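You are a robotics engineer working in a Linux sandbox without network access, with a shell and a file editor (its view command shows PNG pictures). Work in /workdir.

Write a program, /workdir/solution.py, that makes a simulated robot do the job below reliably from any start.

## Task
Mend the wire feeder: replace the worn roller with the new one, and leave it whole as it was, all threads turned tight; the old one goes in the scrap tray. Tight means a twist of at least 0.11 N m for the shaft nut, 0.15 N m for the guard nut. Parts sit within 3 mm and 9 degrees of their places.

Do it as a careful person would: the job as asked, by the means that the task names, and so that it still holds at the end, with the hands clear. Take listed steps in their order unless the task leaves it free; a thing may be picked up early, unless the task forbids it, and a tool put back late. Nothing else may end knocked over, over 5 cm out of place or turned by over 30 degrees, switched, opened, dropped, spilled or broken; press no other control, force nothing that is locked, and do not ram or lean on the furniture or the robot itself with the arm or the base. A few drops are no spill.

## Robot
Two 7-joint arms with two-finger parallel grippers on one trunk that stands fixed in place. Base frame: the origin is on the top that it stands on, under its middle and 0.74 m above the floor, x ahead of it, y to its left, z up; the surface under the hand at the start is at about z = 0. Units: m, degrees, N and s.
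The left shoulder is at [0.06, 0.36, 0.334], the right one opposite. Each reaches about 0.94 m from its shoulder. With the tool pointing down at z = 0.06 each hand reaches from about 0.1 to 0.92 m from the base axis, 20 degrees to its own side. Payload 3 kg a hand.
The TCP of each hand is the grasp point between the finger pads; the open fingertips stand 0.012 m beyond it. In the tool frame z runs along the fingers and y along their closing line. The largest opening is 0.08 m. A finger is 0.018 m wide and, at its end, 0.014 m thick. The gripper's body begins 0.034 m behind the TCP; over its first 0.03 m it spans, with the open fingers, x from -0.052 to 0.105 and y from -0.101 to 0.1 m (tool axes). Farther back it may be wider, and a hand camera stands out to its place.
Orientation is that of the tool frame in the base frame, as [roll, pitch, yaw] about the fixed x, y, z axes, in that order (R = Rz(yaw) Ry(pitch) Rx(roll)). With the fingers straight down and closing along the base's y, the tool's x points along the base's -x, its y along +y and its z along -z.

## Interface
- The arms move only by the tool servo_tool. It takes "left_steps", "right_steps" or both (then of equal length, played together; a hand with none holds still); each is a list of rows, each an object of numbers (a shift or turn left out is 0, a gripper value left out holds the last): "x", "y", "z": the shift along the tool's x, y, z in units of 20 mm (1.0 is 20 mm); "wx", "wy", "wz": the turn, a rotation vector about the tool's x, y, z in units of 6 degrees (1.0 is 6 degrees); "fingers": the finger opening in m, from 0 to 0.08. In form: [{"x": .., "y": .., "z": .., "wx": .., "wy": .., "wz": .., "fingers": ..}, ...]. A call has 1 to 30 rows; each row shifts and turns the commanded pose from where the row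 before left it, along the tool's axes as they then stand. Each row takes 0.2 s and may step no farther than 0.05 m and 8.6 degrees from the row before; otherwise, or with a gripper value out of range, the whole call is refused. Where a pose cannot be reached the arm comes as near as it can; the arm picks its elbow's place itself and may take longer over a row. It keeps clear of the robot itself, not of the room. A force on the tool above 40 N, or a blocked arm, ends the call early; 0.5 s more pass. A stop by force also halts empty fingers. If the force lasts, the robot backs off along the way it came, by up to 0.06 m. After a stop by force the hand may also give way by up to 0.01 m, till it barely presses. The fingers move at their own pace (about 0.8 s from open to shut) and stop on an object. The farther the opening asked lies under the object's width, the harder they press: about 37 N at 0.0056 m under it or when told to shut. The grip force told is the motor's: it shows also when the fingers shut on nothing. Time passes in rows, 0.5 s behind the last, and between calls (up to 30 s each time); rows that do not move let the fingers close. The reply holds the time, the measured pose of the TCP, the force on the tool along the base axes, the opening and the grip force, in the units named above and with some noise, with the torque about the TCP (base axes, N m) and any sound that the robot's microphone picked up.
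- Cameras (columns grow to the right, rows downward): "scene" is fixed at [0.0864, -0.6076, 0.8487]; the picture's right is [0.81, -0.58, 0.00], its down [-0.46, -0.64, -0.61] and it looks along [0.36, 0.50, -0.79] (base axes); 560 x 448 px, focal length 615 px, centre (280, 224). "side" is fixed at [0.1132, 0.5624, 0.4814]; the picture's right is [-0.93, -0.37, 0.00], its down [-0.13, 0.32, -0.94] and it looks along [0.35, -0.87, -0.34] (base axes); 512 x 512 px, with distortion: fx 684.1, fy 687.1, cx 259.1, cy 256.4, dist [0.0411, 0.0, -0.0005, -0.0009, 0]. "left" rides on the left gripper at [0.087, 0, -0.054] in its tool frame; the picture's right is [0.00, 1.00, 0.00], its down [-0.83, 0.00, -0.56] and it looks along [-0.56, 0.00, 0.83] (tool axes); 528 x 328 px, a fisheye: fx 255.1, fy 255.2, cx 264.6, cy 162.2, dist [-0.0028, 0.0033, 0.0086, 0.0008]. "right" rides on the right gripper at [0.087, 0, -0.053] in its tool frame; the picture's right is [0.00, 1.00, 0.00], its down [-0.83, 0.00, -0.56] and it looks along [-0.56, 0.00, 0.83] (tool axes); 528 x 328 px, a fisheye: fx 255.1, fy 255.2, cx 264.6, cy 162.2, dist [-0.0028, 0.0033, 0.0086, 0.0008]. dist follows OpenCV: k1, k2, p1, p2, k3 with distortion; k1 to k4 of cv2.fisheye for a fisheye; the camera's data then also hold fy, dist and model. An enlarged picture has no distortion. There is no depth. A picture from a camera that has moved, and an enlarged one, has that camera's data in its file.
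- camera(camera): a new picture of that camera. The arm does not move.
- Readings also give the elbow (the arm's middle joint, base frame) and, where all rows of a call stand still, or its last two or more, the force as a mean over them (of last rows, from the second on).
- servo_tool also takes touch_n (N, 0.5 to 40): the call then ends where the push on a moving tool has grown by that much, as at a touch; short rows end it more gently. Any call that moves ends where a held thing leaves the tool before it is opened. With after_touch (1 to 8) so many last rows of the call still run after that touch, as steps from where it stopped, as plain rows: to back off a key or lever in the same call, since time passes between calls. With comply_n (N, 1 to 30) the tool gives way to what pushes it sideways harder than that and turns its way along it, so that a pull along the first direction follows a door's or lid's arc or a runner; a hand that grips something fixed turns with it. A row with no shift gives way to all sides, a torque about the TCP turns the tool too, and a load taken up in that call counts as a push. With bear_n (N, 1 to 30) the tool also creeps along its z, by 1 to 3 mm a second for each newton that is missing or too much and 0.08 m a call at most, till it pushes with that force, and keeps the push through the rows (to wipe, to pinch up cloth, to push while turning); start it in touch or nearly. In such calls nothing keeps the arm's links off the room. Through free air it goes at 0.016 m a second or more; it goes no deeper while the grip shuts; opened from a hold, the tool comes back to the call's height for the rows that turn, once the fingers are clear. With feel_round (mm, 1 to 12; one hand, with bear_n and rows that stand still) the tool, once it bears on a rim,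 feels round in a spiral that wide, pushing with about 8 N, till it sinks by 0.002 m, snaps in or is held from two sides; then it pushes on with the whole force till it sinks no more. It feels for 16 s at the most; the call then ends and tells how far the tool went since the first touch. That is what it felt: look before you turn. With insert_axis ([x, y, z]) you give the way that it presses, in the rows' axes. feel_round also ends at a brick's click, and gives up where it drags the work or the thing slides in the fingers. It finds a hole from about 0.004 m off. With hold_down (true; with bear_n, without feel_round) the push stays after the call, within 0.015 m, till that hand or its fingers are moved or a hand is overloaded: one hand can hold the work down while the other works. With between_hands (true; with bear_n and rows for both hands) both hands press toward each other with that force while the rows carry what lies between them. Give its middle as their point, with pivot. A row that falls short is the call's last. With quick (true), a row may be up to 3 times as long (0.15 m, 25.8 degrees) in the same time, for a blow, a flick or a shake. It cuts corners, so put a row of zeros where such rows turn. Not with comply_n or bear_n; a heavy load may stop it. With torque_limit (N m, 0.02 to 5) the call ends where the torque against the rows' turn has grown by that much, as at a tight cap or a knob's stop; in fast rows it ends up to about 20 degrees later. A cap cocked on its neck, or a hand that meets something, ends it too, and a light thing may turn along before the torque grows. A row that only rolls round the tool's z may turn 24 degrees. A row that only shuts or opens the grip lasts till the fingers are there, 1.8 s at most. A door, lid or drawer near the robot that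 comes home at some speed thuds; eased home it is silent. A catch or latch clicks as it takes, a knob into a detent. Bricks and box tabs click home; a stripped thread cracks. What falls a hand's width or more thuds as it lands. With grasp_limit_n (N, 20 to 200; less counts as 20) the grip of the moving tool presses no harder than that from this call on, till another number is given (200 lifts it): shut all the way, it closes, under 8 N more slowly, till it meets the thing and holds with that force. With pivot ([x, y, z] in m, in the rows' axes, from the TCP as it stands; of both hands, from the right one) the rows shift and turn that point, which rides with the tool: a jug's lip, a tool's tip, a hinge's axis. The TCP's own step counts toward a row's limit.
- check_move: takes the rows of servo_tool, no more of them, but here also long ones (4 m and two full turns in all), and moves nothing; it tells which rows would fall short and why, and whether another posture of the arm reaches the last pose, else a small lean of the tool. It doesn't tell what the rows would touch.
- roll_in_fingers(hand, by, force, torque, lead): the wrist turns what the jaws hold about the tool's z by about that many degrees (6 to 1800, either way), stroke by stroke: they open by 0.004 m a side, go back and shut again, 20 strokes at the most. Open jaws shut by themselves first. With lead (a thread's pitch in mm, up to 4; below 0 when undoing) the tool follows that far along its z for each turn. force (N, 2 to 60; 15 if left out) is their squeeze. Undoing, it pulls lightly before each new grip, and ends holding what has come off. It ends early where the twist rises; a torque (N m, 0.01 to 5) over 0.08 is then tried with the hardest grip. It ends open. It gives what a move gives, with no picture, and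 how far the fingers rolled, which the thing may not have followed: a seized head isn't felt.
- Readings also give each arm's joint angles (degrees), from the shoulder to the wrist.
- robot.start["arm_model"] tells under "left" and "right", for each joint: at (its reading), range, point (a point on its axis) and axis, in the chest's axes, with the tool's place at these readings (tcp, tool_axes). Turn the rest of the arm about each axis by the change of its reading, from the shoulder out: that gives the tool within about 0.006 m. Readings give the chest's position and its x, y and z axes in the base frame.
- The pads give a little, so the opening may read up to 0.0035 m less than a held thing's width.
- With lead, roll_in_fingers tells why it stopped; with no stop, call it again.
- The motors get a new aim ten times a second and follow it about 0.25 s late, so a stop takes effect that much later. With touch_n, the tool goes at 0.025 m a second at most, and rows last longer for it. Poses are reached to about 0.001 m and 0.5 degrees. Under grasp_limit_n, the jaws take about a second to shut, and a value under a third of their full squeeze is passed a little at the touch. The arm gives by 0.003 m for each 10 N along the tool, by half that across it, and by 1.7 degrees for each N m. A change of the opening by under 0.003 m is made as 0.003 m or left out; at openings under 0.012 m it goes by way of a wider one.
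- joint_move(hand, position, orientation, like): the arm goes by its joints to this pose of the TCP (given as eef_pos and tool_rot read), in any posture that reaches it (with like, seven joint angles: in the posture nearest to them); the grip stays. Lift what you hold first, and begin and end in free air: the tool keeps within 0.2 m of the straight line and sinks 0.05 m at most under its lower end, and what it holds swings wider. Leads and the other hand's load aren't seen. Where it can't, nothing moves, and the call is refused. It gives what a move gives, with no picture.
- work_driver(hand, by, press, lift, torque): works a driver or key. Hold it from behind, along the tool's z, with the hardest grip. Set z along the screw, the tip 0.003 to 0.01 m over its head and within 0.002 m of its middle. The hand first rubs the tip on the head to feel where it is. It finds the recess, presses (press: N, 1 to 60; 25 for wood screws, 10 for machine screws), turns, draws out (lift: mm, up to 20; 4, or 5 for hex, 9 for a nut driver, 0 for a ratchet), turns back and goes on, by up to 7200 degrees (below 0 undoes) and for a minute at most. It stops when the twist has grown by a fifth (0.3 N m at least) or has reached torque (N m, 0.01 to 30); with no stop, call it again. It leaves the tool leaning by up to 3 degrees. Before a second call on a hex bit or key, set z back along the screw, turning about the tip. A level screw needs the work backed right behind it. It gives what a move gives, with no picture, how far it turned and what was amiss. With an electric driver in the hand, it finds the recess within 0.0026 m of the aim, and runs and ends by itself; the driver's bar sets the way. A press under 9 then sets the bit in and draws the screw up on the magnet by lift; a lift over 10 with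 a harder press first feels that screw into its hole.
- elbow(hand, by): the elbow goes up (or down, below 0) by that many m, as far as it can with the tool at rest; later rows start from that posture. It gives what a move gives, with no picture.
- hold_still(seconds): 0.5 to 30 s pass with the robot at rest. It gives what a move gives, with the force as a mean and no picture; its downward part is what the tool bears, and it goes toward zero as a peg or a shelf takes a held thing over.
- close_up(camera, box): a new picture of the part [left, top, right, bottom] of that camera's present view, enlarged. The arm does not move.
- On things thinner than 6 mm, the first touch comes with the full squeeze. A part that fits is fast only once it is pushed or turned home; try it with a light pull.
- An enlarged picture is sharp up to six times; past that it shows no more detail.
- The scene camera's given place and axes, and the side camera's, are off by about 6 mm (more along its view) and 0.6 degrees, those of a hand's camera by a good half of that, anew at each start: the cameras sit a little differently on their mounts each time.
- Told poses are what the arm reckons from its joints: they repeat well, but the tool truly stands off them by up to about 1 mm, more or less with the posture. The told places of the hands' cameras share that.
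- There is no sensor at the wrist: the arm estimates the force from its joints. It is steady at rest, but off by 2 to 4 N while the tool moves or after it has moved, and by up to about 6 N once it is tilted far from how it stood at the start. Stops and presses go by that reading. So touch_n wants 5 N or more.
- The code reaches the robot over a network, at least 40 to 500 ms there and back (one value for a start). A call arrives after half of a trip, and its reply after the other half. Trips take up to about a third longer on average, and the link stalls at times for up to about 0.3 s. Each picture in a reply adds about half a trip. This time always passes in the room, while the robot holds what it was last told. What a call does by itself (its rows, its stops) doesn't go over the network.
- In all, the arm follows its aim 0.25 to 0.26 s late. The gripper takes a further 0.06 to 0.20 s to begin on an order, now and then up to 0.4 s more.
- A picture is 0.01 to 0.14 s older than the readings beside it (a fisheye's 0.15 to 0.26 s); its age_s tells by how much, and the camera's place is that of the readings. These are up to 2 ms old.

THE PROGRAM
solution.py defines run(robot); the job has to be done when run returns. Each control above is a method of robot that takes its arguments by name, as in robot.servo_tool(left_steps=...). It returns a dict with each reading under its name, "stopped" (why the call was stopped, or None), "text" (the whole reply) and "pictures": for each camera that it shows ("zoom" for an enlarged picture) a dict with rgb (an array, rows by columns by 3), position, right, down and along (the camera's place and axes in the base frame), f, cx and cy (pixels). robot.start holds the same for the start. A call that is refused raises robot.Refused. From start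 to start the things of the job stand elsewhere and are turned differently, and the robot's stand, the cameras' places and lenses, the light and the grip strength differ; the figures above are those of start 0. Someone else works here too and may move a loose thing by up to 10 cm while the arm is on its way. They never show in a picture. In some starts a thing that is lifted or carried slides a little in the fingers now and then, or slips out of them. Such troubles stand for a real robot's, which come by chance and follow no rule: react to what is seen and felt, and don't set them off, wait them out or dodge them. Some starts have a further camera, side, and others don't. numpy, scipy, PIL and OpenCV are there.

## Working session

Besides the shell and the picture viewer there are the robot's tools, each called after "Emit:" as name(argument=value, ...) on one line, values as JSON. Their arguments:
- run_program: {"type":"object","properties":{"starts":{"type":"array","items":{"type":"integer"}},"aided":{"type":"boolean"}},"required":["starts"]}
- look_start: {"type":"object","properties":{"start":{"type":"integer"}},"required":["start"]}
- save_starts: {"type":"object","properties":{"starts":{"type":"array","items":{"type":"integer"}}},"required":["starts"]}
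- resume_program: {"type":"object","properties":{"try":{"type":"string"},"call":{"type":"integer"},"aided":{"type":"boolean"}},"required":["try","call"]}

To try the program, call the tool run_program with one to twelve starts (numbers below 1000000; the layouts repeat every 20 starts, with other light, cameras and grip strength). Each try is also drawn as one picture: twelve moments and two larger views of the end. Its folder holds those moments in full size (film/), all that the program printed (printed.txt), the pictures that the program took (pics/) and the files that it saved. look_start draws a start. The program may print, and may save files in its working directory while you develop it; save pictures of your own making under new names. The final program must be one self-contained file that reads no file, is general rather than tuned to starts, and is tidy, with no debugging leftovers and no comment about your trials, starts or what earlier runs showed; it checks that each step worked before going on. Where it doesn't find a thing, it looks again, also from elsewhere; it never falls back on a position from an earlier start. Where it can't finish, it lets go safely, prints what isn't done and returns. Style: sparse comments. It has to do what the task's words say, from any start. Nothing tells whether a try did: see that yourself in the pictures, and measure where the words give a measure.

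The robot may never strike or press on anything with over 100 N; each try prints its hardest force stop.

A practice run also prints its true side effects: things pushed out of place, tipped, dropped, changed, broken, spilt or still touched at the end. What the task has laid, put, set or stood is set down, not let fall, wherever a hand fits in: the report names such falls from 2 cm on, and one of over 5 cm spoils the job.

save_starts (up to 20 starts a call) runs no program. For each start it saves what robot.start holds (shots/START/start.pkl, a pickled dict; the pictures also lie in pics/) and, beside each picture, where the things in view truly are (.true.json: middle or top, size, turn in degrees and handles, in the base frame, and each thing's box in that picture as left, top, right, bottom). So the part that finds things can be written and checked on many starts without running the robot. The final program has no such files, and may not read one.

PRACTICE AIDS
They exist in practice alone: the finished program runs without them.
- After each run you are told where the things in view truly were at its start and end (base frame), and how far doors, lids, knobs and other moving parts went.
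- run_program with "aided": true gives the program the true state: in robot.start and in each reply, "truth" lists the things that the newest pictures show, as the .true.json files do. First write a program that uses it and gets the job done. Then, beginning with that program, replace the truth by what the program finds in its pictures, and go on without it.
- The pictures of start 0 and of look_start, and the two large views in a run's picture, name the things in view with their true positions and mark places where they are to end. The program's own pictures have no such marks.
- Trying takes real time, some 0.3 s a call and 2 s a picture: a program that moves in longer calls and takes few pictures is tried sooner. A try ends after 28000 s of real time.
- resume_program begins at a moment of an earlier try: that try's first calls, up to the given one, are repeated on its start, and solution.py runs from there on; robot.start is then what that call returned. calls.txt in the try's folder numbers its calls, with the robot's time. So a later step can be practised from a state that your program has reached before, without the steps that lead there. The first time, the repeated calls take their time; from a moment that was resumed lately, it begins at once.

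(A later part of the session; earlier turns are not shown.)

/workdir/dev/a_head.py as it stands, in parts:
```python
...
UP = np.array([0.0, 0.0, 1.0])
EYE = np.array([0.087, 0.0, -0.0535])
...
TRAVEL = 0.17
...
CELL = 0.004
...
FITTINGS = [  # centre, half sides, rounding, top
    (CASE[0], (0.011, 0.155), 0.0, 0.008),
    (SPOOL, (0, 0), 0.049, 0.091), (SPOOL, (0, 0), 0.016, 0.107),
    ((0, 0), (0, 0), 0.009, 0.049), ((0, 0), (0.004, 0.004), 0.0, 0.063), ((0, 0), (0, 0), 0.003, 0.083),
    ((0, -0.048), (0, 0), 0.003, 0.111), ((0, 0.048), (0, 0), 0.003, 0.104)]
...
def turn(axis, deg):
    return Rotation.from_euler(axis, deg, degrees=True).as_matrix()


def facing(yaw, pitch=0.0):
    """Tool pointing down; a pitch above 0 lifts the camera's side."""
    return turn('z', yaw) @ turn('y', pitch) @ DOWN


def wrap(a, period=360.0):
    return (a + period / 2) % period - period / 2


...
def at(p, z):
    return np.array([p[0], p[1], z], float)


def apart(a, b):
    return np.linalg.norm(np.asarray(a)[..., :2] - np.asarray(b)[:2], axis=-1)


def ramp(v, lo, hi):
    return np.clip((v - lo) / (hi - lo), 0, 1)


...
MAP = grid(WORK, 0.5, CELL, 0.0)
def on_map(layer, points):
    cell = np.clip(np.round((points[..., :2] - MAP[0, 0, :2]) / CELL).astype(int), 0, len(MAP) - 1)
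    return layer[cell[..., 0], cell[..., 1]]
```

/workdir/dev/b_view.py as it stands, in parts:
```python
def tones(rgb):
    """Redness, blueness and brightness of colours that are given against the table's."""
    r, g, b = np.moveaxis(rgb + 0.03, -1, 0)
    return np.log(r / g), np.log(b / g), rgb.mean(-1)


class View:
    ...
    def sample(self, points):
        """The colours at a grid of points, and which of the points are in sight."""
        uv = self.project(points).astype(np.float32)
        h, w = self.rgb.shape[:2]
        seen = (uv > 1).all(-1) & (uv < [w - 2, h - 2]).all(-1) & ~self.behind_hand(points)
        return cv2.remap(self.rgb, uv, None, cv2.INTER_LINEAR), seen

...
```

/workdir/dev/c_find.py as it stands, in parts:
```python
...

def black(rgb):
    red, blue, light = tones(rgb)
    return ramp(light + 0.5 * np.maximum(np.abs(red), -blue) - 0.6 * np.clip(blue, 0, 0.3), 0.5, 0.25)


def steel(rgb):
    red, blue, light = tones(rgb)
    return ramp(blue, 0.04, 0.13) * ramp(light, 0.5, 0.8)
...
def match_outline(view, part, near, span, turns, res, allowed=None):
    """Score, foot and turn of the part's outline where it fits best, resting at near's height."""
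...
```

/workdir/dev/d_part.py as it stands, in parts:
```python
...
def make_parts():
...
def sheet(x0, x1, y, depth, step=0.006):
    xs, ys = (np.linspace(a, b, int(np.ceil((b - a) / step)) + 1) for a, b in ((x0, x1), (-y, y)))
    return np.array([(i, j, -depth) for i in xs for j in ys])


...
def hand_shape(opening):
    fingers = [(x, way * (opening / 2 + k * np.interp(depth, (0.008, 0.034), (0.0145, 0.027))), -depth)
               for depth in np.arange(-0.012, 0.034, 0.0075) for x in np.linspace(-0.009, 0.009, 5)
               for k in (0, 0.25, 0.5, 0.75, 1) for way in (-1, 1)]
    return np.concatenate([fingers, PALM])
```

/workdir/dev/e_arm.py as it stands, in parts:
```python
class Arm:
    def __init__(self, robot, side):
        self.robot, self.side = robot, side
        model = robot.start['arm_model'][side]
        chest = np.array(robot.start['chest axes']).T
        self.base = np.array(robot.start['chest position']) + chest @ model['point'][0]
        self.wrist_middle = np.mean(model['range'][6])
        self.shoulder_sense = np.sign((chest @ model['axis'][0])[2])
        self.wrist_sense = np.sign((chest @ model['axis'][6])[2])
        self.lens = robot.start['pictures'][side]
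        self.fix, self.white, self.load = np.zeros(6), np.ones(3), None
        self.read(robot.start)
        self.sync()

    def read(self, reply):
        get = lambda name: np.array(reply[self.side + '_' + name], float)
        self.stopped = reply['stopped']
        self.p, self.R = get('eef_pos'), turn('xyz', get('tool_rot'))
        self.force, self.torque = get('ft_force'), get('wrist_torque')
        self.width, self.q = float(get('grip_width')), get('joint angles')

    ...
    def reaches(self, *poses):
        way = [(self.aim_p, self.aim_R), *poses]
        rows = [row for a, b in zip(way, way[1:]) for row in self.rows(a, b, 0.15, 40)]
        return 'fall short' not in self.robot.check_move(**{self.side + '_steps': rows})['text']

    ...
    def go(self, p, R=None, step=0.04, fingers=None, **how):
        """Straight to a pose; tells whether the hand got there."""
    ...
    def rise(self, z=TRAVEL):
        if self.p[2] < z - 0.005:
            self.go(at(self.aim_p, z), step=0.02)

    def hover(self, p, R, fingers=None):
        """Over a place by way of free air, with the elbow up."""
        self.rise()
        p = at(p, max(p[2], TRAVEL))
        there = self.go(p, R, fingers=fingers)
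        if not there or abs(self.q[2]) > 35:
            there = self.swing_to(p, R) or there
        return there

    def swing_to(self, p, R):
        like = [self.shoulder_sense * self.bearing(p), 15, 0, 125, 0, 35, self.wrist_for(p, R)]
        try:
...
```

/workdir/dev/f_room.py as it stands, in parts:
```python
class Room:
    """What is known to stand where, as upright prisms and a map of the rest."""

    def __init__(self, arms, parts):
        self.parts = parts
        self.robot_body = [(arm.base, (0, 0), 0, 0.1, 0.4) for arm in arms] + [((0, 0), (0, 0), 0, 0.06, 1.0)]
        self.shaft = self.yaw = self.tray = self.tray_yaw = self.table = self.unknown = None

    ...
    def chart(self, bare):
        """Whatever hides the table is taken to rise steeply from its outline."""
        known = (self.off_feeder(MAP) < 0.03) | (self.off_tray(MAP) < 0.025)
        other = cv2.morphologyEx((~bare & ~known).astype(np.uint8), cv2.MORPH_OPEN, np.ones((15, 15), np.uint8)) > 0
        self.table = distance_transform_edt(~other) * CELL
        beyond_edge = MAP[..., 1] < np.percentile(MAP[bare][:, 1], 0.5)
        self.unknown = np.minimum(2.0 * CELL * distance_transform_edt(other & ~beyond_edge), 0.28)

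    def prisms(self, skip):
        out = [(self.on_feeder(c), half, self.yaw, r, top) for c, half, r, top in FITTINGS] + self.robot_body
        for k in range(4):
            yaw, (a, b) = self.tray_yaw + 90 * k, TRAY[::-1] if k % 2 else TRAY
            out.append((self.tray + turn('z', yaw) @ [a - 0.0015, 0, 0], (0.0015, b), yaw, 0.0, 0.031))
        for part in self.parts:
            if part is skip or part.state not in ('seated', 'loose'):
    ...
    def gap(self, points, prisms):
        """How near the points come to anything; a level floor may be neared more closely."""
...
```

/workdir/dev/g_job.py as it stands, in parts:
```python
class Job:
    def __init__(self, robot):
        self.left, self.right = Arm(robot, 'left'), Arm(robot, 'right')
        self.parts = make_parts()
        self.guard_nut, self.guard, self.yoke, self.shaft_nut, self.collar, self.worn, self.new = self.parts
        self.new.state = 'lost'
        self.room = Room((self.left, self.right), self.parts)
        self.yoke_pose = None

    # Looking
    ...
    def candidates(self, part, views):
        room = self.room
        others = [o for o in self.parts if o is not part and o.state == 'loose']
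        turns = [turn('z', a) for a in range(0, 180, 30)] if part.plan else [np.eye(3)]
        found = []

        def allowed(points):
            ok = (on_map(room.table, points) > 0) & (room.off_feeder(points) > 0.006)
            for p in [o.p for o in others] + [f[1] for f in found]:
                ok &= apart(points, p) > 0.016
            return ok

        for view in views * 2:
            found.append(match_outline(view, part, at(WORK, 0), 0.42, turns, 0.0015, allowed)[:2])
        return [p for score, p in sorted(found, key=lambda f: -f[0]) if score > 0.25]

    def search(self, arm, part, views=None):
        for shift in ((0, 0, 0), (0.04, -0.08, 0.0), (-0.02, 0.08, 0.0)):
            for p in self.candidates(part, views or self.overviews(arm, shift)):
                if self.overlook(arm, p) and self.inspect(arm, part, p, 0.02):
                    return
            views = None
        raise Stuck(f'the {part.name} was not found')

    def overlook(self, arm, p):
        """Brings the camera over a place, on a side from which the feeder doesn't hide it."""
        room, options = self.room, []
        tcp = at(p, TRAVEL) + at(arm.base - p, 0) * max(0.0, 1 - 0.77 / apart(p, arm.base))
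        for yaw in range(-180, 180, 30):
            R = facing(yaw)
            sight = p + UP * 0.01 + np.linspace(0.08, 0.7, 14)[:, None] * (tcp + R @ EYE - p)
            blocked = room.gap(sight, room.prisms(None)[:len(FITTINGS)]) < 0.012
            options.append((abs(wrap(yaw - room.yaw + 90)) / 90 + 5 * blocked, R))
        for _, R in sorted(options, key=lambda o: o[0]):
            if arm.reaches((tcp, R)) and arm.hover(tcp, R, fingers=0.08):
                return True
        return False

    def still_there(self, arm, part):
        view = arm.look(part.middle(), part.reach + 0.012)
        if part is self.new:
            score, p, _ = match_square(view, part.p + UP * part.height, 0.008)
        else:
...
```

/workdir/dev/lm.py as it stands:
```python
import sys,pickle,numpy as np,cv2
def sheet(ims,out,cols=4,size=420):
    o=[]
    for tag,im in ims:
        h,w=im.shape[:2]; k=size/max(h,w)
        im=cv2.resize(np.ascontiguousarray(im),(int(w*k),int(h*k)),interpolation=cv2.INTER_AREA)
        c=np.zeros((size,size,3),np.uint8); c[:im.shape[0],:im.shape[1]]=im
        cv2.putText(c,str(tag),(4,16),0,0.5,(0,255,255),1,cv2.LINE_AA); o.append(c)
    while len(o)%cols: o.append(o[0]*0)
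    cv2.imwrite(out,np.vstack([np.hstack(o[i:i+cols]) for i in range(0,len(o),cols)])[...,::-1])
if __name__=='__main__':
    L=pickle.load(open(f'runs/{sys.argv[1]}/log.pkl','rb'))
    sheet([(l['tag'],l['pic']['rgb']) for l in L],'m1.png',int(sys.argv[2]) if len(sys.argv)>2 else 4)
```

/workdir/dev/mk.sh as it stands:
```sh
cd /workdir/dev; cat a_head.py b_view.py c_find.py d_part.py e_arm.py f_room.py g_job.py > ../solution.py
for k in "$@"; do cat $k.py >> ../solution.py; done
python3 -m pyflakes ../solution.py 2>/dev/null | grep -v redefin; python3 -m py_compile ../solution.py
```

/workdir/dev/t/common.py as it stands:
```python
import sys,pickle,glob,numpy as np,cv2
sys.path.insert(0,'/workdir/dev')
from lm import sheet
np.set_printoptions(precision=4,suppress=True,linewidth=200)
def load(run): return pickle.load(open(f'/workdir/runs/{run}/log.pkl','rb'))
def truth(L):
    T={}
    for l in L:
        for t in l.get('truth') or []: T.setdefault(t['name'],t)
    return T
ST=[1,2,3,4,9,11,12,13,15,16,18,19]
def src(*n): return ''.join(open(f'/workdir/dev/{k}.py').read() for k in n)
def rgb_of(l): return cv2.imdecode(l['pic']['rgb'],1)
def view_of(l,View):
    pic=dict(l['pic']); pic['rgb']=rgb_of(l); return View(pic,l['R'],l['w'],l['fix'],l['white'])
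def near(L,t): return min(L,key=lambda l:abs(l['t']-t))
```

Emit:
run_program(starts=[100,103,104,107,112,115], aided=true)

```text
start 100: the program ran to its end; ended at 510 s after 340 calls; force stops 0; side effects: wf yoke is still touched; picture: runs/029_start100/film.png
truly, at the start (base frame, m): new roller middle [0.288, -0.252, 0.008], turned 86.0 degrees; shaft collar middle [0.368, -0.13, 0.069], turned -90.0 degrees; pressure yoke middle [0.395, -0.13, 0.06], turned -90.0 degrees; roller guard middle [0.368, -0.13, 0.106], turned -90.0 degrees; shaft nut middle [0.368, -0.13, 0.082], turned -90.0 degrees; guard nut middle [0.368, -0.178, 0.109], turned -90.0 degrees; worn roller middle [0.368, -0.13, 0.057], turned -90.0 degrees; scrap top [0.377, -0.346, 0.004], turned -15.0 degrees; feeder leaflet middle [0.623, -0.209, 0.133], turned -88.0 degrees; spool nut middle [0.38, 0.0, 0.098], turned -90.0 degrees; wire spool middle [0.38, 0.0, 0.068], turned -90.0 degrees; scrap tray middle [0.377, -0.346, 0.015], turned -15.0 degrees
truly, at the end (base frame, m): new roller middle [0.368, -0.13, 0.057], turned 90.0 degrees; shaft collar middle [0.369, 0.134, 0.004], turned -90.0 degrees; pressure yoke middle [0.3, -0.62, 0.36], turned -90.0 degrees; roller guard middle [0.227, -0.058, 0.011], turned 0.0 degrees; shaft nut middle [0.258, 0.03, 0.009], turned 82.0 degrees; guard nut middle [0.257, -0.13, 0.01], turned -120.0 degrees; worn roller middle [0.378, -0.346, 0.012], turned -76.0 degrees; scrap top [0.377, -0.346, 0.004], turned -15.0 degrees; spool nut middle [0.38, 0.0, 0.098], turned -90.0 degrees; wire spool middle [0.38, 0.0, 0.068], turned -90.0 degrees; feeder leaflet middle [0.673, -0.189, 0.133], turned -103.0 degrees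; scrap tray middle [0.377, -0.346, 0.015], turned -15.0 degrees; centre disc middle [0.475, 0.27, 0.014], turned 90.0 degrees; stem sleeve middle [0.265, 0.26, 0.028], turned 90.0 degrees
FAIL Stuck('the collar was not found')

start 103: the program ran to its end; ended at 530 s after 342 calls; force stops 0; side effects: wf yoke is still touched; picture: runs/029_start103/film.png
truly, at the start (base frame, m): new roller middle [0.383, -0.279, 0.008], turned -130.0 degrees; shaft collar middle [0.368, -0.13, 0.069], turned -90.0 degrees; pressure yoke middle [0.395, -0.13, 0.06], turned -90.0 degrees; roller guard middle [0.368, -0.13, 0.106], turned -90.0 degrees; shaft nut middle [0.368, -0.13, 0.082], turned -90.0 degrees; guard nut middle [0.368, -0.178, 0.109], turned -90.0 degrees; worn roller middle [0.368, -0.13, 0.057], turned -90.0 degrees; scrap top [0.235, -0.213, 0.004], turned 22.0 degrees; feeder leaflet middle [0.628, -0.114, 0.133], turned -91.0 degrees; spool nut middle [0.38, 0.0, 0.098], turned -90.0 degrees; wire spool middle [0.38, 0.0, 0.068], turned -90.0 degrees; centre disc middle [0.475, 0.27, 0.014], turned 90.0 degrees; scrap tray middle [0.235, -0.213, 0.015], turned 22.0 degrees
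truly, at the end (base frame, m): new roller middle [0.368, -0.13, 0.057], turned -89.0 degrees; shaft collar middle [0.266, 0.062, 0.004], turned -75.0 degrees; pressure yoke middle [0.301, -0.62, 0.361], turned -90.0 degrees; roller guard middle [0.226, -0.019, 0.011], turned 0.0 degrees; shaft nut middle [0.37, 0.133, 0.009], turned 31.0 degrees; guard nut middle [0.259, -0.09, 0.01], turned -119.0 degrees; worn roller middle [0.234, -0.214, 0.012], turned 129.0 degrees; scrap top [0.235, -0.213, 0.004], turned 22.0 degrees; spool nut middle [0.38, 0.0, 0.098], turned -90.0 degrees; wire spool middle [0.38, 0.0, 0.068], turned -90.0 degrees; scrap tray middle [0.235, -0.213, 0.015], turned 22.0 degrees; stem sleeve middle [0.265, 0.26, 0.028], turned 90.0 degrees; stem sleeve middle [0.265, 0.315, 0.028], turned 90.0 degrees; stem parts board middle [0.375, 0.315, 0.011], turned -90.0 degrees; spoon leaf middle [0.325, 0.332, 0.034], turned -90.0 degrees; stem sleeve middle [0.265, 0.37, 0.028], turned 90.0 degrees
FAIL Stuck('the collar was not found')

start 104: the program ran to its end; ended at 607 s after 339 calls; force stops 0; side effects: wf yoke is still touched; picture: runs/029_start104/film.png
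truly, at the start (base frame, m): new roller middle [0.468, -0.202, 0.008], turned -10.0 degrees; shaft collar middle [0.368, -0.13, 0.069], turned -90.0 degrees; pressure yoke middle [0.395, -0.13, 0.06], turned -90.0 degrees; roller guard middle [0.368, -0.13, 0.106], turned -90.0 degrees; shaft nut middle [0.368, -0.13, 0.082], turned -90.0 degrees; guard nut middle [0.368, -0.178, 0.109], turned -90.0 degrees; worn roller middle [0.368, -0.13, 0.057], turned -90.0 degrees; scrap top [0.43, -0.354, 0.004], turned -73.0 degrees; feeder leaflet middle [0.639, -0.111, 0.133], turned -91.0 degrees; spool nut middle [0.38, 0.0, 0.098], turned -90.0 degrees; scrap tray middle [0.43, -0.354, 0.015], turned -73.0 degrees; wire spool middle [0.38, 0.0, 0.068], turned -90.0 degrees
truly, at the end (base frame, m): new roller middle [0.368, -0.13, 0.057], turned 89.0 degrees; shaft collar middle [0.371, 0.134, 0.004], turned -90.0 degrees; pressure yoke middle [0.299, -0.621, 0.356], turned -90.0 degrees; roller guard middle [0.227, -0.058, 0.011], turned 0.0 degrees; shaft nut middle [0.258, 0.03, 0.009], turned 86.0 degrees; guard nut middle [0.259, -0.131, 0.01], turned 103.0 degrees; worn roller middle [0.433, -0.355, 0.012], turned -12.0 degrees; scrap top [0.43, -0.354, 0.004], turned -73.0 degrees; scrap tray middle [0.43, -0.354, 0.015], turned -73.0 degrees; spool nut middle [0.38, 0.0, 0.098], turned -90.0 degrees; wire spool middle [0.38, 0.0, 0.068], turned -90.0 degrees; feeder leaflet middle [0.639, -0.111, 0.133], turned -91.0 degrees
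FAIL Stuck('the collar was not found')

start 107: the program ran to its end; ended at 554 s after 357 calls; force stops 0; side effects: wf yoke is still touched; picture: runs/029_start107/film.png
truly, at the start (base frame, m): new roller middle [0.282, -0.353, 0.008], turned 31.0 degrees; shaft collar middle [0.368, -0.13, 0.069], turned -90.0 degrees; pressure yoke middle [0.395, -0.13, 0.06], turned -90.0 degrees; roller guard middle [0.368, -0.13, 0.106], turned -90.0 degrees; shaft nut middle [0.368, -0.13, 0.082], turned -90.0 degrees; guard nut middle [0.368, -0.178, 0.109], turned -90.0 degrees; worn roller middle [0.368, -0.13, 0.057], turned -90.0 degrees; scrap top [0.408, -0.329, 0.004], turned -96.0 degrees; feeder leaflet middle [0.636, -0.154, 0.133], turned -88.0 degrees; spool nut middle [0.38, 0.0, 0.098], turned -90.0 degrees; wire spool middle [0.38, 0.0, 0.068], turned -90.0 degrees; scrap tray middle [0.408, -0.329, 0.015], turned -96.0 degrees
truly, at the end (base frame, m): new roller middle [0.368, -0.13, 0.057], turned -2.0 degrees; shaft collar middle [0.371, 0.134, 0.004], turned -90.0 degrees; pressure yoke middle [0.298, -0.619, 0.361], turned -90.0 degrees; roller guard middle [0.226, -0.059, 0.011], turned 0.0 degrees; shaft nut middle [0.258, 0.03, 0.009], turned 80.0 degrees; guard nut middle [0.258, -0.131, 0.01], turned -133.0 degrees; worn roller middle [0.41, -0.33, 0.012], turned 144.0 degrees; scrap top [0.408, -0.329, 0.004], turned -96.0 degrees; scrap tray middle [0.408, -0.329, 0.015], turned -96.0 degrees; feeder leaflet middle [0.636, -0.154, 0.133], turned -88.0 degrees; spool nut middle [0.38, 0.0, 0.098], turned -90.0 degrees; wire spool middle [0.38, 0.0, 0.068], turned -90.0 degrees
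FAIL Stuck('the collar was not found')

start 112: the program ran to its end; ended at 503 s after 347 calls; force stops 0; side effects: wf yoke is still touched; picture: runs/029_start112/film.png
truly, at the start (base frame, m): new roller middle [0.435, -0.098, 0.008], turned -123.0 degrees; shaft collar middle [0.318, -0.13, 0.069], turned -90.0 degrees; pressure yoke middle [0.345, -0.13, 0.06], turned -90.0 degrees; roller guard middle [0.318, -0.13, 0.106], turned -90.0 degrees; shaft nut middle [0.318, -0.13, 0.082], turned -90.0 degrees; guard nut middle [0.318, -0.178, 0.109], turned -90.0 degrees; worn roller middle [0.318, -0.13, 0.057], turned -90.0 degrees; scrap top [0.35, -0.344, 0.004], turned -93.0 degrees; feeder leaflet middle [0.588, -0.113, 0.133], turned -89.0 degrees; scrap tray middle [0.35, -0.344, 0.015], turned -93.0 degrees; spool nut middle [0.33, 0.0, 0.098], turned -90.0 degrees; wire spool middle [0.33, 0.0, 0.068], turned -90.0 degrees
truly, at the end (base frame, m): new roller middle [0.318, -0.13, 0.057], turned 90.0 degrees; shaft collar middle [0.218, -0.177, 0.004], turned -120.0 degrees; pressure yoke middle [0.3, -0.621, 0.361], turned -90.0 degrees; roller guard middle [0.177, -0.043, 0.011], turned 0.0 degrees; shaft nut middle [0.323, 0.134, 0.009], turned 179.0 degrees; guard nut middle [0.21, -0.115, 0.01], turned -118.0 degrees; worn roller middle [0.35, -0.346, 0.012], turned 133.0 degrees; scrap top [0.35, -0.344, 0.004], turned -93.0 degrees; scrap tray middle [0.35, -0.344, 0.015], turned -93.0 degrees; feeder leaflet middle [0.588, -0.113, 0.133], turned -89.0 degrees; spool nut middle [0.33, 0.0, 0.098], turned -90.0 degrees; wire spool middle [0.33, 0.0, 0.068], turned -90.0 degrees
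FAIL Stuck('the collar was not found')

start 115: the program ran to its end; ended at 613 s after 364 calls; force stops 0; side effects: wf yoke is still touched; picture: runs/029_start115/film.png
truly, at the start (base frame, m): new roller middle [0.202, -0.248, 0.008], turned 86.0 degrees; shaft collar middle [0.368, -0.13, 0.069], turned -90.0 degrees; pressure yoke middle [0.395, -0.13, 0.06], turned -90.0 degrees; roller guard middle [0.368, -0.13, 0.106], turned -90.0 degrees; shaft nut middle [0.368, -0.13, 0.082], turned -90.0 degrees; guard nut middle [0.368, -0.178, 0.109], turned -90.0 degrees; worn roller middle [0.368, -0.13, 0.057], turned -90.0 degrees; scrap top [0.317, -0.278, 0.004], turned -123.0 degrees; feeder leaflet middle [0.605, -0.031, 0.133], turned -87.0 degrees; spool nut middle [0.38, 0.0, 0.098], turned -90.0 degrees; wire spool middle [0.38, 0.0, 0.068], turned -90.0 degrees; scrap tray middle [0.317, -0.278, 0.015], turned -123.0 degrees
truly, at the end (base frame, m): new roller middle [0.368, -0.13, 0.057], turned 91.0 degrees; shaft collar middle [0.37, 0.134, 0.004], turned -90.0 degrees; pressure yoke middle [0.3, -0.621, 0.362], turned -90.0 degrees; roller guard middle [0.227, -0.059, 0.011], turned 0.0 degrees; shaft nut middle [0.258, 0.021, 0.009], turned 75.0 degrees; guard nut middle [0.258, -0.131, 0.01], turned -130.0 degrees; worn roller middle [0.316, -0.278, 0.012], turned -169.0 degrees; scrap top [0.317, -0.278, 0.004], turned -123.0 degrees; spool nut middle [0.38, 0.0, 0.098], turned -90.0 degrees; wire spool middle [0.38, 0.0, 0.068], turned -90.0 degrees; stem sleeve middle [0.265, 0.26, 0.028], turned 90.0 degrees; centre disc middle [0.475, 0.27, 0.014], turned 90.0 degrees; stem parts board middle [0.375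, 0.315, 0.011], turned -90.0 degrees; stem sleeve middle [0.265, 0.315, 0.028], turned 90.0 degrees; spoon leaf middle [0.395, 0.332, 0.034], turned -90.0 degrees; spoon leaf middle [0.325, 0.332, 0.034], turned -90.0 degrees
FAIL Stuck('the collar was not found')
```

```bash
cd /workdir; grep -v "roll \|close_on L guard nut\|close_on L shaft nut\|choose.*None" runs/029_start100/log.txt | cut -c1-190 | sed -n 14,70p; cat > dev/t/v6.py <<'E'
from common import *
L=load('029_start100')
last=None
for l in L:
    t=l['truth'].get('feeder leaflet')
    if t and (last is None or np.abs(t['c']-last).max()>0.002): print(l['t'],t['t'],t['c'],l['p']); last=t['c']
ims=[]
for run in ('029_start100','029_start103','029_start112'):
    L=load(run); k=[l for l in L if l['args'] and l['t']>380 and np.linalg.norm(l['args'][0][:2]-l['truth']['shaft collar']['c'][:2])<0.02]
    ims+=[(run[4:]+' %d'%l['t'],rgb_of(l)) for l in k[:2]]
sheet(ims,'/workdir/m1.png',6,220)
E
cd dev/t; python3 v6.py
```

```text
 136.3   close_on L guard -> True | tcp [ 368.7 -129.5  115.8] F [-0.1  0.9  0.7] w 0.0132 | est [ 368.1 -129.5   95. ] -0 true [ 368 -130  106] y-90.0 t0
 140.7   draw_up L guard -> None | tcp [ 368.  -128.8  170.4] F [-0.5  0.9 -1.7] w 0.0132 | est [ 368.1 -129.5   95. ] -0 true [ 368 -129  161] y-90.0 t0
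 140.7   > park L guard #86
 140.7    choose L [2] guard 4 -> ([226.  -57.9  20.8] y-0/p0 0.0253)
 149.2     lower 0.0148 -> True | tcp [226.2 -58.   20.9] F [-0.8  0.6  2.3] w 0.0132
 152.4    set_down L guard ([226.  -57.9  20.8] y-0/p0 0.0253) -> True | tcp [226.8 -58.4 170.2] F [-0.3  0.6 -1.6] w 0.0252 | est [226.2 -58.1   0. ] 90 true [227 -58  11] y0.0 t0
 152.4  > remove_yoke yoke #92
 163.9   swing_to [ 395.1 -129.6  170. ] y-0/p0 -> True | tcp [ 394.6 -129.2  169.9] F [-0.4  0.  -0.7] w 0.0801
 166.9   lower 0.0800 -> False | tcp [ 395.  -129.1   80.1] F [ 0.4 -1.6  0.2] w 0.0801
 168.6   close_on R yoke -> True | tcp [ 395.  -129.8   80. ] F [-0.2 -0.5 -0.3] w 0.0693 | est [ 395.1 -129.6   45. ] -0 true [ 395 -129   60] y-90.0 t0
 174.2   draw_up R yoke -> None | tcp [ 396.  -129.3  169.7] F [-1.3 -1.1 -3.6] w 0.0693 | est [ 395.1 -129.6   45. ] -0 true [ 396 -129  150] y-90.0 t0
 179.2  > remove shaft nut #109
 179.2   > unscrew L shaft nut #109
 188.0    swing_to [ 368.1 -129.5  170. ] y137/p0 -> True | tcp [ 367.7 -130.1  169.9] F [-1.6  1.1 -0.1] w 0.0342
 190.8    lower 0.0920 -> False | tcp [ 368.1 -129.9   92.2] F [-0.6  0.1  1.7] w 0.0342
 277.6    draw_up L shaft nut -> None | tcp [ 367.7 -129.   170.6] F [-1.7  0.7  0.3] w 0.0228 | est [ 368.1 -129.5   79. ] -0 true [ 367 -129  160] y145.0 t1
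 277.6   > park L shaft nut #164
 277.6    choose L [24] shaft nut 4 -> ([258.   30.   19.7] y-45/p0 0.0346)
 283.1     swing_to [258.  30. 170.] y-45/p0 -> True | tcp [258.   29.1 169.8] F [-1.1  0.2  1.3] w 0.0228
 288.5     lower 0.0137 -> True | tcp [258.   29.5  19.6] F [-1.   0.2  1.9] w 0.0228
 291.7    set_down L shaft nut ([258.   30.   19.7] y-45/p0 0.0346) -> True | tcp [257.8  29.8 169.7] F [-2.   1.4  0.3] w 0.0348 | est [257.9  29.4   0. ] 177 true [258  30   9] y82.0 t0
 291.7  > remove collar #172
 296.3   lower 0.0785 -> False | tcp [ 368.  -129.4   79.3] F [-1.   0.5  1.2] w 0.0267
 297.2   close_on L collar -> True | tcp [ 367.9 -129.4   79.3] F [-1.6  0.4  0.9] w 0.0147 | est [ 368.1 -129.5   65. ] -0 true [ 368 -130   69] y-90.0 t0
 302.4   draw_up L collar -> None | tcp [ 367.5 -129.2  170.6] F [-0.8  1.6  1.9] w 0.0147 | est [ 368.1 -129.5   65. ] -0 true [ 368 -130  160] y-90.0 t0
 302.4   > park L collar #179
 302.4    choose L [24] collar 4 -> ([370.  134.1  14.3] y-90/p-0 0.0268)
 310.3     lower 0.0083 -> True | tcp [369.6 133.6  14.3] F [-1.3  0.2  1.8] w 0.0147
 313.7    set_down L collar ([370.  134.1  14.3] y-90/p-0 0.0268) -> True | tcp [368.6 134.6 169.9] F [-1.4 -1.6  0.2] w 0.0267 | est [369.6 133.5   0. ] -0 true [369 134   4] y-90.0 t0
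 313.7  > remove worn roller #185
 318.9   lower 0.0680 -> False | tcp [ 368.7 -129.6   67.6] F [-0.6  0.4  2.3] w 0.0498
 320.4   close_on L worn roller -> True | tcp [ 368.6 -129.6   67.7] F [0.  0.8 2.4] w 0.0375 | est [ 368.1 -129.5   49. ] -0 true [ 368 -130   57] y-90.0 t0
 327.0   draw_up L worn roller -> None | tcp [ 369.1 -129.   170.3] F [-1.   0.8 -0.7] w 0.0375 | est [ 368.1 -129.5   49. ] -0 true [ 369 -129  160] y-90.0 t0
 327.0   > scrap L worn roller #192
 330.1    choose L [1008] worn roller -> ([ 378.  -346.1   22.7] y-76/p-0 0.0454)
 338.4     lower 0.0167 -> True | tcp [ 377.9 -346.1   23. ] F [1.3 1.9 2.4] w 0.0375
 342.1    set_down L worn roller ([ 378.  -346.1   22.7] y-76/p-0 0.0454) -> True | tcp [ 377.7 -345.6  169.4] F [-0.4 -1.5 -0.4] w 0.0456 | est [ 377.8 -345.9    4. ] 14 true [ 378 -346   1
 342.1  > fit new roller #201
 342.1   > pick L new roller #201
 342.1    choose L [336] new roller -> ([ 288.6 -252.2   19. ] y-94/p0 0.0514)
 345.1    inspect L new roller [ 288.6 -252.2    0. ] 0.0120 -> True | est [ 288.6 -252.2    0. ] 86 true [ 288 -252    8] y86.0 t0
 348.2    still_there L new roller -> True | tcp [ 288.1 -252.4   51.2] F [-0.5  0.4  3.1] w 0.0516 | est [ 288.6 -252.2    0. ] 86 true [ 288 -252    8] y86.0 t0
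 351.3    lower 0.0190 -> False | tcp [ 288.2 -253.2   19.3] F [-0.8 -0.6  1. ] w 0.0516
 352.9    close_on L new roller -> True | tcp [ 288.2 -252.7   19.2] F [-2.2  0.4  2.6] w 0.0375 | est [ 288.6 -252.2    0. ] 86 true [ 288 -252    8] y86.0 t0
 355.1   > slide_on L new roller #212
 363.6    lower 0.0642 -> True | tcp [ 368.7 -130.5   67.9] F [-1.5 -0.5  3.7] w 0.0375
 363.6   slide_on -> True | tcp [ 368.7 -130.5   67.9] F [-1.5 -0.5  3.7] w 0.0375 | est [ 288.6 -252.2    0. ] 86 true [ 368 -130   57] y90.0 t0
 369.8    lower 0.0810 -> False | tcp [ 368.4 -128.5   81. ] F [-1.7  0.2  3.6] w 0.0105
 372.0    lower 0.0720 -> True | tcp [ 368.5 -128.6   77.3] F [-0.4  0.   1.9] w 0.0105
 373.6   height_of L new roller -> 0.0003 | tcp [ 368.5 -129.3  169.5] F [-2.4  1.5 -0.6] w 0.0105 | est [ 368.1 -129.5   49. ] -0 true [ 368 -130   57] y90.0 t0
 373.6  > fit collar #223
 373.6   > pick L collar #223
 373.6    choose L [336] collar -> ([369.6 133.5  13.7] y-90/p0 0.0288)
 377.4    inspect L collar [369.6 133.5   0. ] 0.0120 -> False | est [369.6 133.5   0. ] -0 true [369 134   4] y-90.0 t0
 381.1    > search L collar #228
 389.1     swing_to [ 220. -150.  330.] y0/p0 -> True | tcp [ 219.5 -149.5  330.2] F [-1.1  0.1  2.6] w 0.0801
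 404.2     inspect L collar [ 302.  -442.5    0. ] 0.0200 -> False | est [369.6 133.5   0. ] -0 true [369 134   4] y-90.0 t0
7.2 3.4 [ 0.623 -0.209  0.133] [ 0.2194 -0.1498  0.3303]
457.3 457.3 [ 0.693 -0.189  0.144] [0.6714 0.0054 0.1707]
466.8 466.8 [ 0.673 -0.189  0.133] [ 0.3703 -0.3311  0.1696]
```

View /workdir/m1.png

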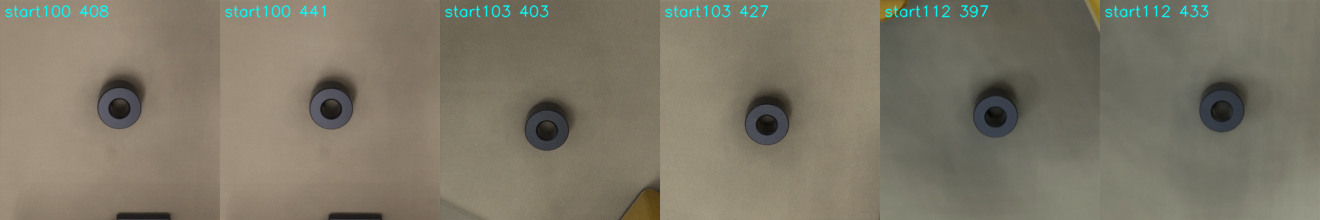

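```bash
cd /workdir; cat > dev/t/v6.py <<'E'
from common import *
exec(src('a_head','b_view','c_find','d_part'))
def ring(c,r,z): a=np.radians(np.arange(0,360,10)); return np.stack([c[0]+r*np.cos(a),c[1]+r*np.sin(a),0*a+z],-1)[None]
for st in (100,103,104,107,112,115):
    L=load('029_start%d'%st); k=[l for l in L if l['t']>370]
    done=set()
    for l in k:
        v=view_of(l,View)
        for name,r,z in (('shaft collar',0.0058,0.008),('roller guard',0.004,0.022),('shaft nut',0.008,0.018),('guard nut',0.008,0.019)):
            c=l['truth'][name]['c']
            if c[2]>0.03: continue
            rgb,seen=v.sample(ring(c,r,z))
            key=(name,bool(l['args']))
            if seen.all() and key not in done and (name in('shaft collar','roller guard')):
                done.add(key); t=tones(np.median(rgb[0],0)); print(st,name,'zoom' if l['args'] else 'wide',np.round(t,2),end=' | ')
    print()
E
cd dev/t; python3 v6.py
```

```text
100 shaft collar zoom [-0.1   0.28  0.79] | 100 shaft collar wide [-0.01  0.04  0.66] | 100 roller guard wide [-0.05  0.16  0.54] | 100 roller guard zoom [-0.06  0.16  0.38] | 
103 shaft collar zoom [-0.12  0.26  0.6 ] | 103 shaft collar wide [-0.03  0.11  0.49] | 103 roller guard wide [-0.05  0.17  0.42] | 103 roller guard zoom [-0.07  0.18  0.52] | 
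104 shaft collar zoom [-0.11  0.29  0.8 ] | 104 shaft collar wide [-0.01  0.08  0.5 ] | 104 roller guard wide [-0.06  0.16  0.48] | 104 roller guard zoom [-0.09  0.15  0.42] | 
107 shaft collar zoom [-0.11  0.26  0.81] | 107 shaft collar wide [0.   0.   0.53] | 107 roller guard wide [-0.05  0.15  0.48] | 107 roller guard zoom [-0.07  0.15  0.55] | 
112 shaft collar zoom [-0.12  0.3   0.6 ] | 112 shaft collar wide [-0.06  0.13  0.43] | 112 roller guard wide [-0.06  0.16  0.53] | 112 roller guard zoom [-0.09  0.17  0.47] | 
115 shaft collar zoom [-0.11  0.28  0.86] | 115 shaft collar wide [-0.    0.04  0.7 ] | 115 roller guard wide [-0.04  0.12  0.55] | 115 roller guard zoom [-0.06  0.17  0.58] | 
```

```bash
cd /workdir; cat > dev/ed.py <<'E'
import re
class F:
    def __init__(self,n): self.p='/workdir/dev/%s.py'%n; self.s=open(self.p).read()
    def __enter__(self): return self
    def __exit__(self,t,*a):
        if t is None: open(self.p,'w').write(self.s)
    def sub(self,name,new):
        m=re.search(r'^    def %s\(.*?(?=\n    def |\n    # |\n\ndef |\n\nclass |\Z)'%name, self.s, re.S|re.M); assert m,name
        self.s=self.s[:m.start()]+(new.strip('\n')+'\n' if new else '')+self.s[m.end()+(0 if new else 1):]
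    def fn(self,name,new):
        m=re.search(r'^def %s\(.*?(?=\n\n\S|\Z)'%name, self.s, re.S|re.M); assert m,name
        self.s=self.s[:m.start()]+new.strip('\n')+'\n'+self.s[m.end():]
    def rep(self,a,b):
        assert self.s.count(a)>=1,a
        self.s=self.s.replace(a,b)
E
python3 - <<'E'
import sys; sys.path.insert(0,'/workdir/dev')
from ed import F
with F('c_find') as f:
    f.fn('black','''
def black(rgb):
    """Dark, or slate blue where it mirrors the light."""
    red, blue, light = tones(rgb)
    dark = ramp(light + 0.5 * np.maximum(np.abs(red), -blue), 0.48, 0.28)
    return np.maximum(dark, ramp(blue, 0.05, 0.13) * ramp(light, 1.15, 0.95))
''')
with F('f_room') as f:
    f.rep("def __init__(self, arms, parts):\n        self.parts = parts\n        self.robot_body = [(arm.base, (0, 0), 0, 0.1, 0.4) for arm in arms] + [((0, 0), (0, 0), 0, 0.06, 1.0)]",
          "def __init__(self, parts):\n        self.parts = parts\n        self.robot_body = [((0, 0), (0, 0), 0, 0.06, 1.0)]\n        self.skyline = np.full(MAP.shape[:2], TRAVEL)")
    f.rep("""~beyond_edge), 0.28)
""","""~beyond_edge), 0.28)
        widen = lambda r: cv2.dilate(self.unknown, cv2.getStructuringElement(cv2.MORPH_ELLIPSE, (2 * int(r / CELL) + 1,) * 2))
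        self.skyline = np.maximum(TRAVEL, np.maximum(widen(0.125) - 0.02, widen(0.06) + 0.04))

    def headroom(self, a, b):
        \"\"\"The height at which the hand can travel and turn between two places.\"\"\"
        return on_map(self.skyline, np.linspace(a, b, 30)).max()
""")
with F('e_arm') as f:
    f.rep("def __init__(self, robot, side):\n        self.robot, self.side = robot, side","def __init__(self, robot, side, room):\n        self.robot, self.side, self.room = robot, side, room")
    f.rep("        self.wrist_middle =","        room.robot_body.append((self.base, (0, 0), 0, 0.1, 0.4))\n        self.wrist_middle =")
    f.sub('hover','''
    def hover(self, p, R, fingers=None):
        """Over a place by way of free air, with the elbow up."""
        z = self.room.headroom(self.p, p)
        self.rise(z)
        there = self.go(at(p, max(p[2], z)), R, fingers=fingers)
        if not there or abs(self.q[2]) > 35:
            self.rise(z + 0.05)
            there = self.swing_to(at(p, max(p[2], z + 0.05)), R) or there
        return there and (self.aim_p[2] < max(p[2], TRAVEL) + 0.003 or self.go(at(p, max(p[2], TRAVEL)), R))
''')
with F('g_job') as f:
    f.rep("""        self.left, self.right = Arm(robot, 'left'), Arm(robot, 'right')
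""","")
    f.rep("        self.room = Room((self.left, self.right), self.parts)\n        self.yoke_pose = None\n","        self.room = Room(self.parts)\n        self.left, self.right = Arm(robot, 'left', self.room), Arm(robot, 'right', self.room)\n")
    f.sub('overlook','''
    def overlook(self, arm, p):
        """Brings the camera over a place, on a side from which the feeder doesn't hide it."""
        room, options = self.room, []
        prisms = room.prisms(None)
        for z in (TRAVEL, 0.23):
            tcp = at(p, z) + at(arm.base - p, 0) * max(0.0, 1 - 0.77 / apart(p, arm.base))
            for yaw in range(-180, 180, 30):
                R = facing(yaw)
                sight = p + UP * 0.01 + np.linspace(0.08, 0.7, 14)[:, None] * (tcp + R @ EYE - p)
                blocked = room.gap(sight, prisms[:len(FITTINGS)]) < 0.012
                if room.gap(tcp + hand_shape(0.08) @ R.T, prisms) > 0.01:
                    options.append((abs(wrap(yaw - room.yaw + 90)) / 90 + 5 * blocked + 40 * z, tcp, R))
        for _, tcp, R in sorted(options, key=lambda o: o[0]):
            if arm.reaches((tcp, R)) and arm.hover(tcp, R, fingers=0.08):
                return True
        return False
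''')
    f.rep("        return [p for score, p in sorted(found, key=lambda f: -f[0]) if score > 0.25]",
"""        far = lambda p: 0.0 if part.p is None else 0.3 * ramp(apart(p, part.p), 0.11, 0.25)
        return [p for score, p in sorted(found, key=lambda f: far(f[1]) - f[0]) if score > 0.25][:4]""")
E
bash dev/mk.sh z_dbg; cat > dev/t/v6.py <<'E'
from common import *
exec(src('a_head','b_view','c_find','d_part'))
P={p.name:p for p in make_parts()}
for st in (100,103,104,107,112,115):
    L=load('029_start%d'%st)
    k=[l for l in L if l['args'] and l['t']>370 and np.linalg.norm(l['args'][0][:2]-l['truth']['shaft collar']['c'][:2])<0.02]
    for l in k[:2]:
        c=l['truth']['shaft collar']['c']; s,p,R=match_outline(view_of(l,View),P['collar'],at(c,0),0.012,[np.eye(3)],0.0003); print(st,round(s,2),((p-c)[:2]*1e3).round(1),end=' | ')
    k=[l for l in L if not l['args'] and l['t']>370][:3]
    for name,tn in (('collar','shaft collar'),('guard','roller guard'),('shaft nut','shaft nut'),('guard nut','guard nut')):
        c=k[0]['truth'][tn]['c']; turns=[turn('z',a) for a in range(0,180,30)] if P[name].plan else [np.eye(3)]
        print(name,[round(match_outline(view_of(l,View),P[name],at(c,0),0.01,turns,0.0015)[0],2) for l in k],end=' ')
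    print()
E
cd dev/t; python3 v6.py
```

```text
100 0.82 [ 0.3 -0.6] | 100 0.83 [ 0.3 -0.6] | collar [0.26, 0.0, 0.38] guard [0.44, 0.53, 0.44] shaft nut [0.67, 0.7, 0.7] guard nut [0.66, 0.52, 0.6] 
103 0.82 [ 0.3 -0.6] | 103 0.84 [ 0.  -0.6] | collar [0.48, 0.62, 0.45] guard [0.49, 0.49, 0.47] shaft nut [0.67, 0.0, 0.74] guard nut [0.74, 0.61, 0.63] 
104 0.82 [ 0.9 -1.2] | 104 0.83 [ 0.6 -0.9] | collar [0.0, 0.55, 0.0] guard [-0.0, 0.47, 0.49] shaft nut [-0.0, 0.72, 0.69] guard nut [-0.0, 0.66, 0.6] 
107 0.82 [ 0.  -0.9] | 107 0.83 [ 0.  -0.9] | collar [0.43, 0.0, 0.49] guard [0.48, 0.58, 0.5] shaft nut [0.72, 0.72, 0.73] guard nut [0.71, 0.61, 0.65] 
112 0.76 [ 0.3 -1.2] | 112 0.79 [ 0.9 -1.5] | collar [0.47, 0.62, 0.46] guard [0.43, 0.49, 0.35] shaft nut [0.66, 0.0, 0.66] guard nut [0.66, 0.53, 0.53] 
115 0.79 [ 0.3 -0.9] | 115 0.8 [ 0.3 -1.2] | collar [0.0, 0.23, 0.0] guard [0.0, 0.39, 0.45] shaft nut [0.0, 0.7, 0.7] guard nut [0.0, 0.7, 0.6] 
```

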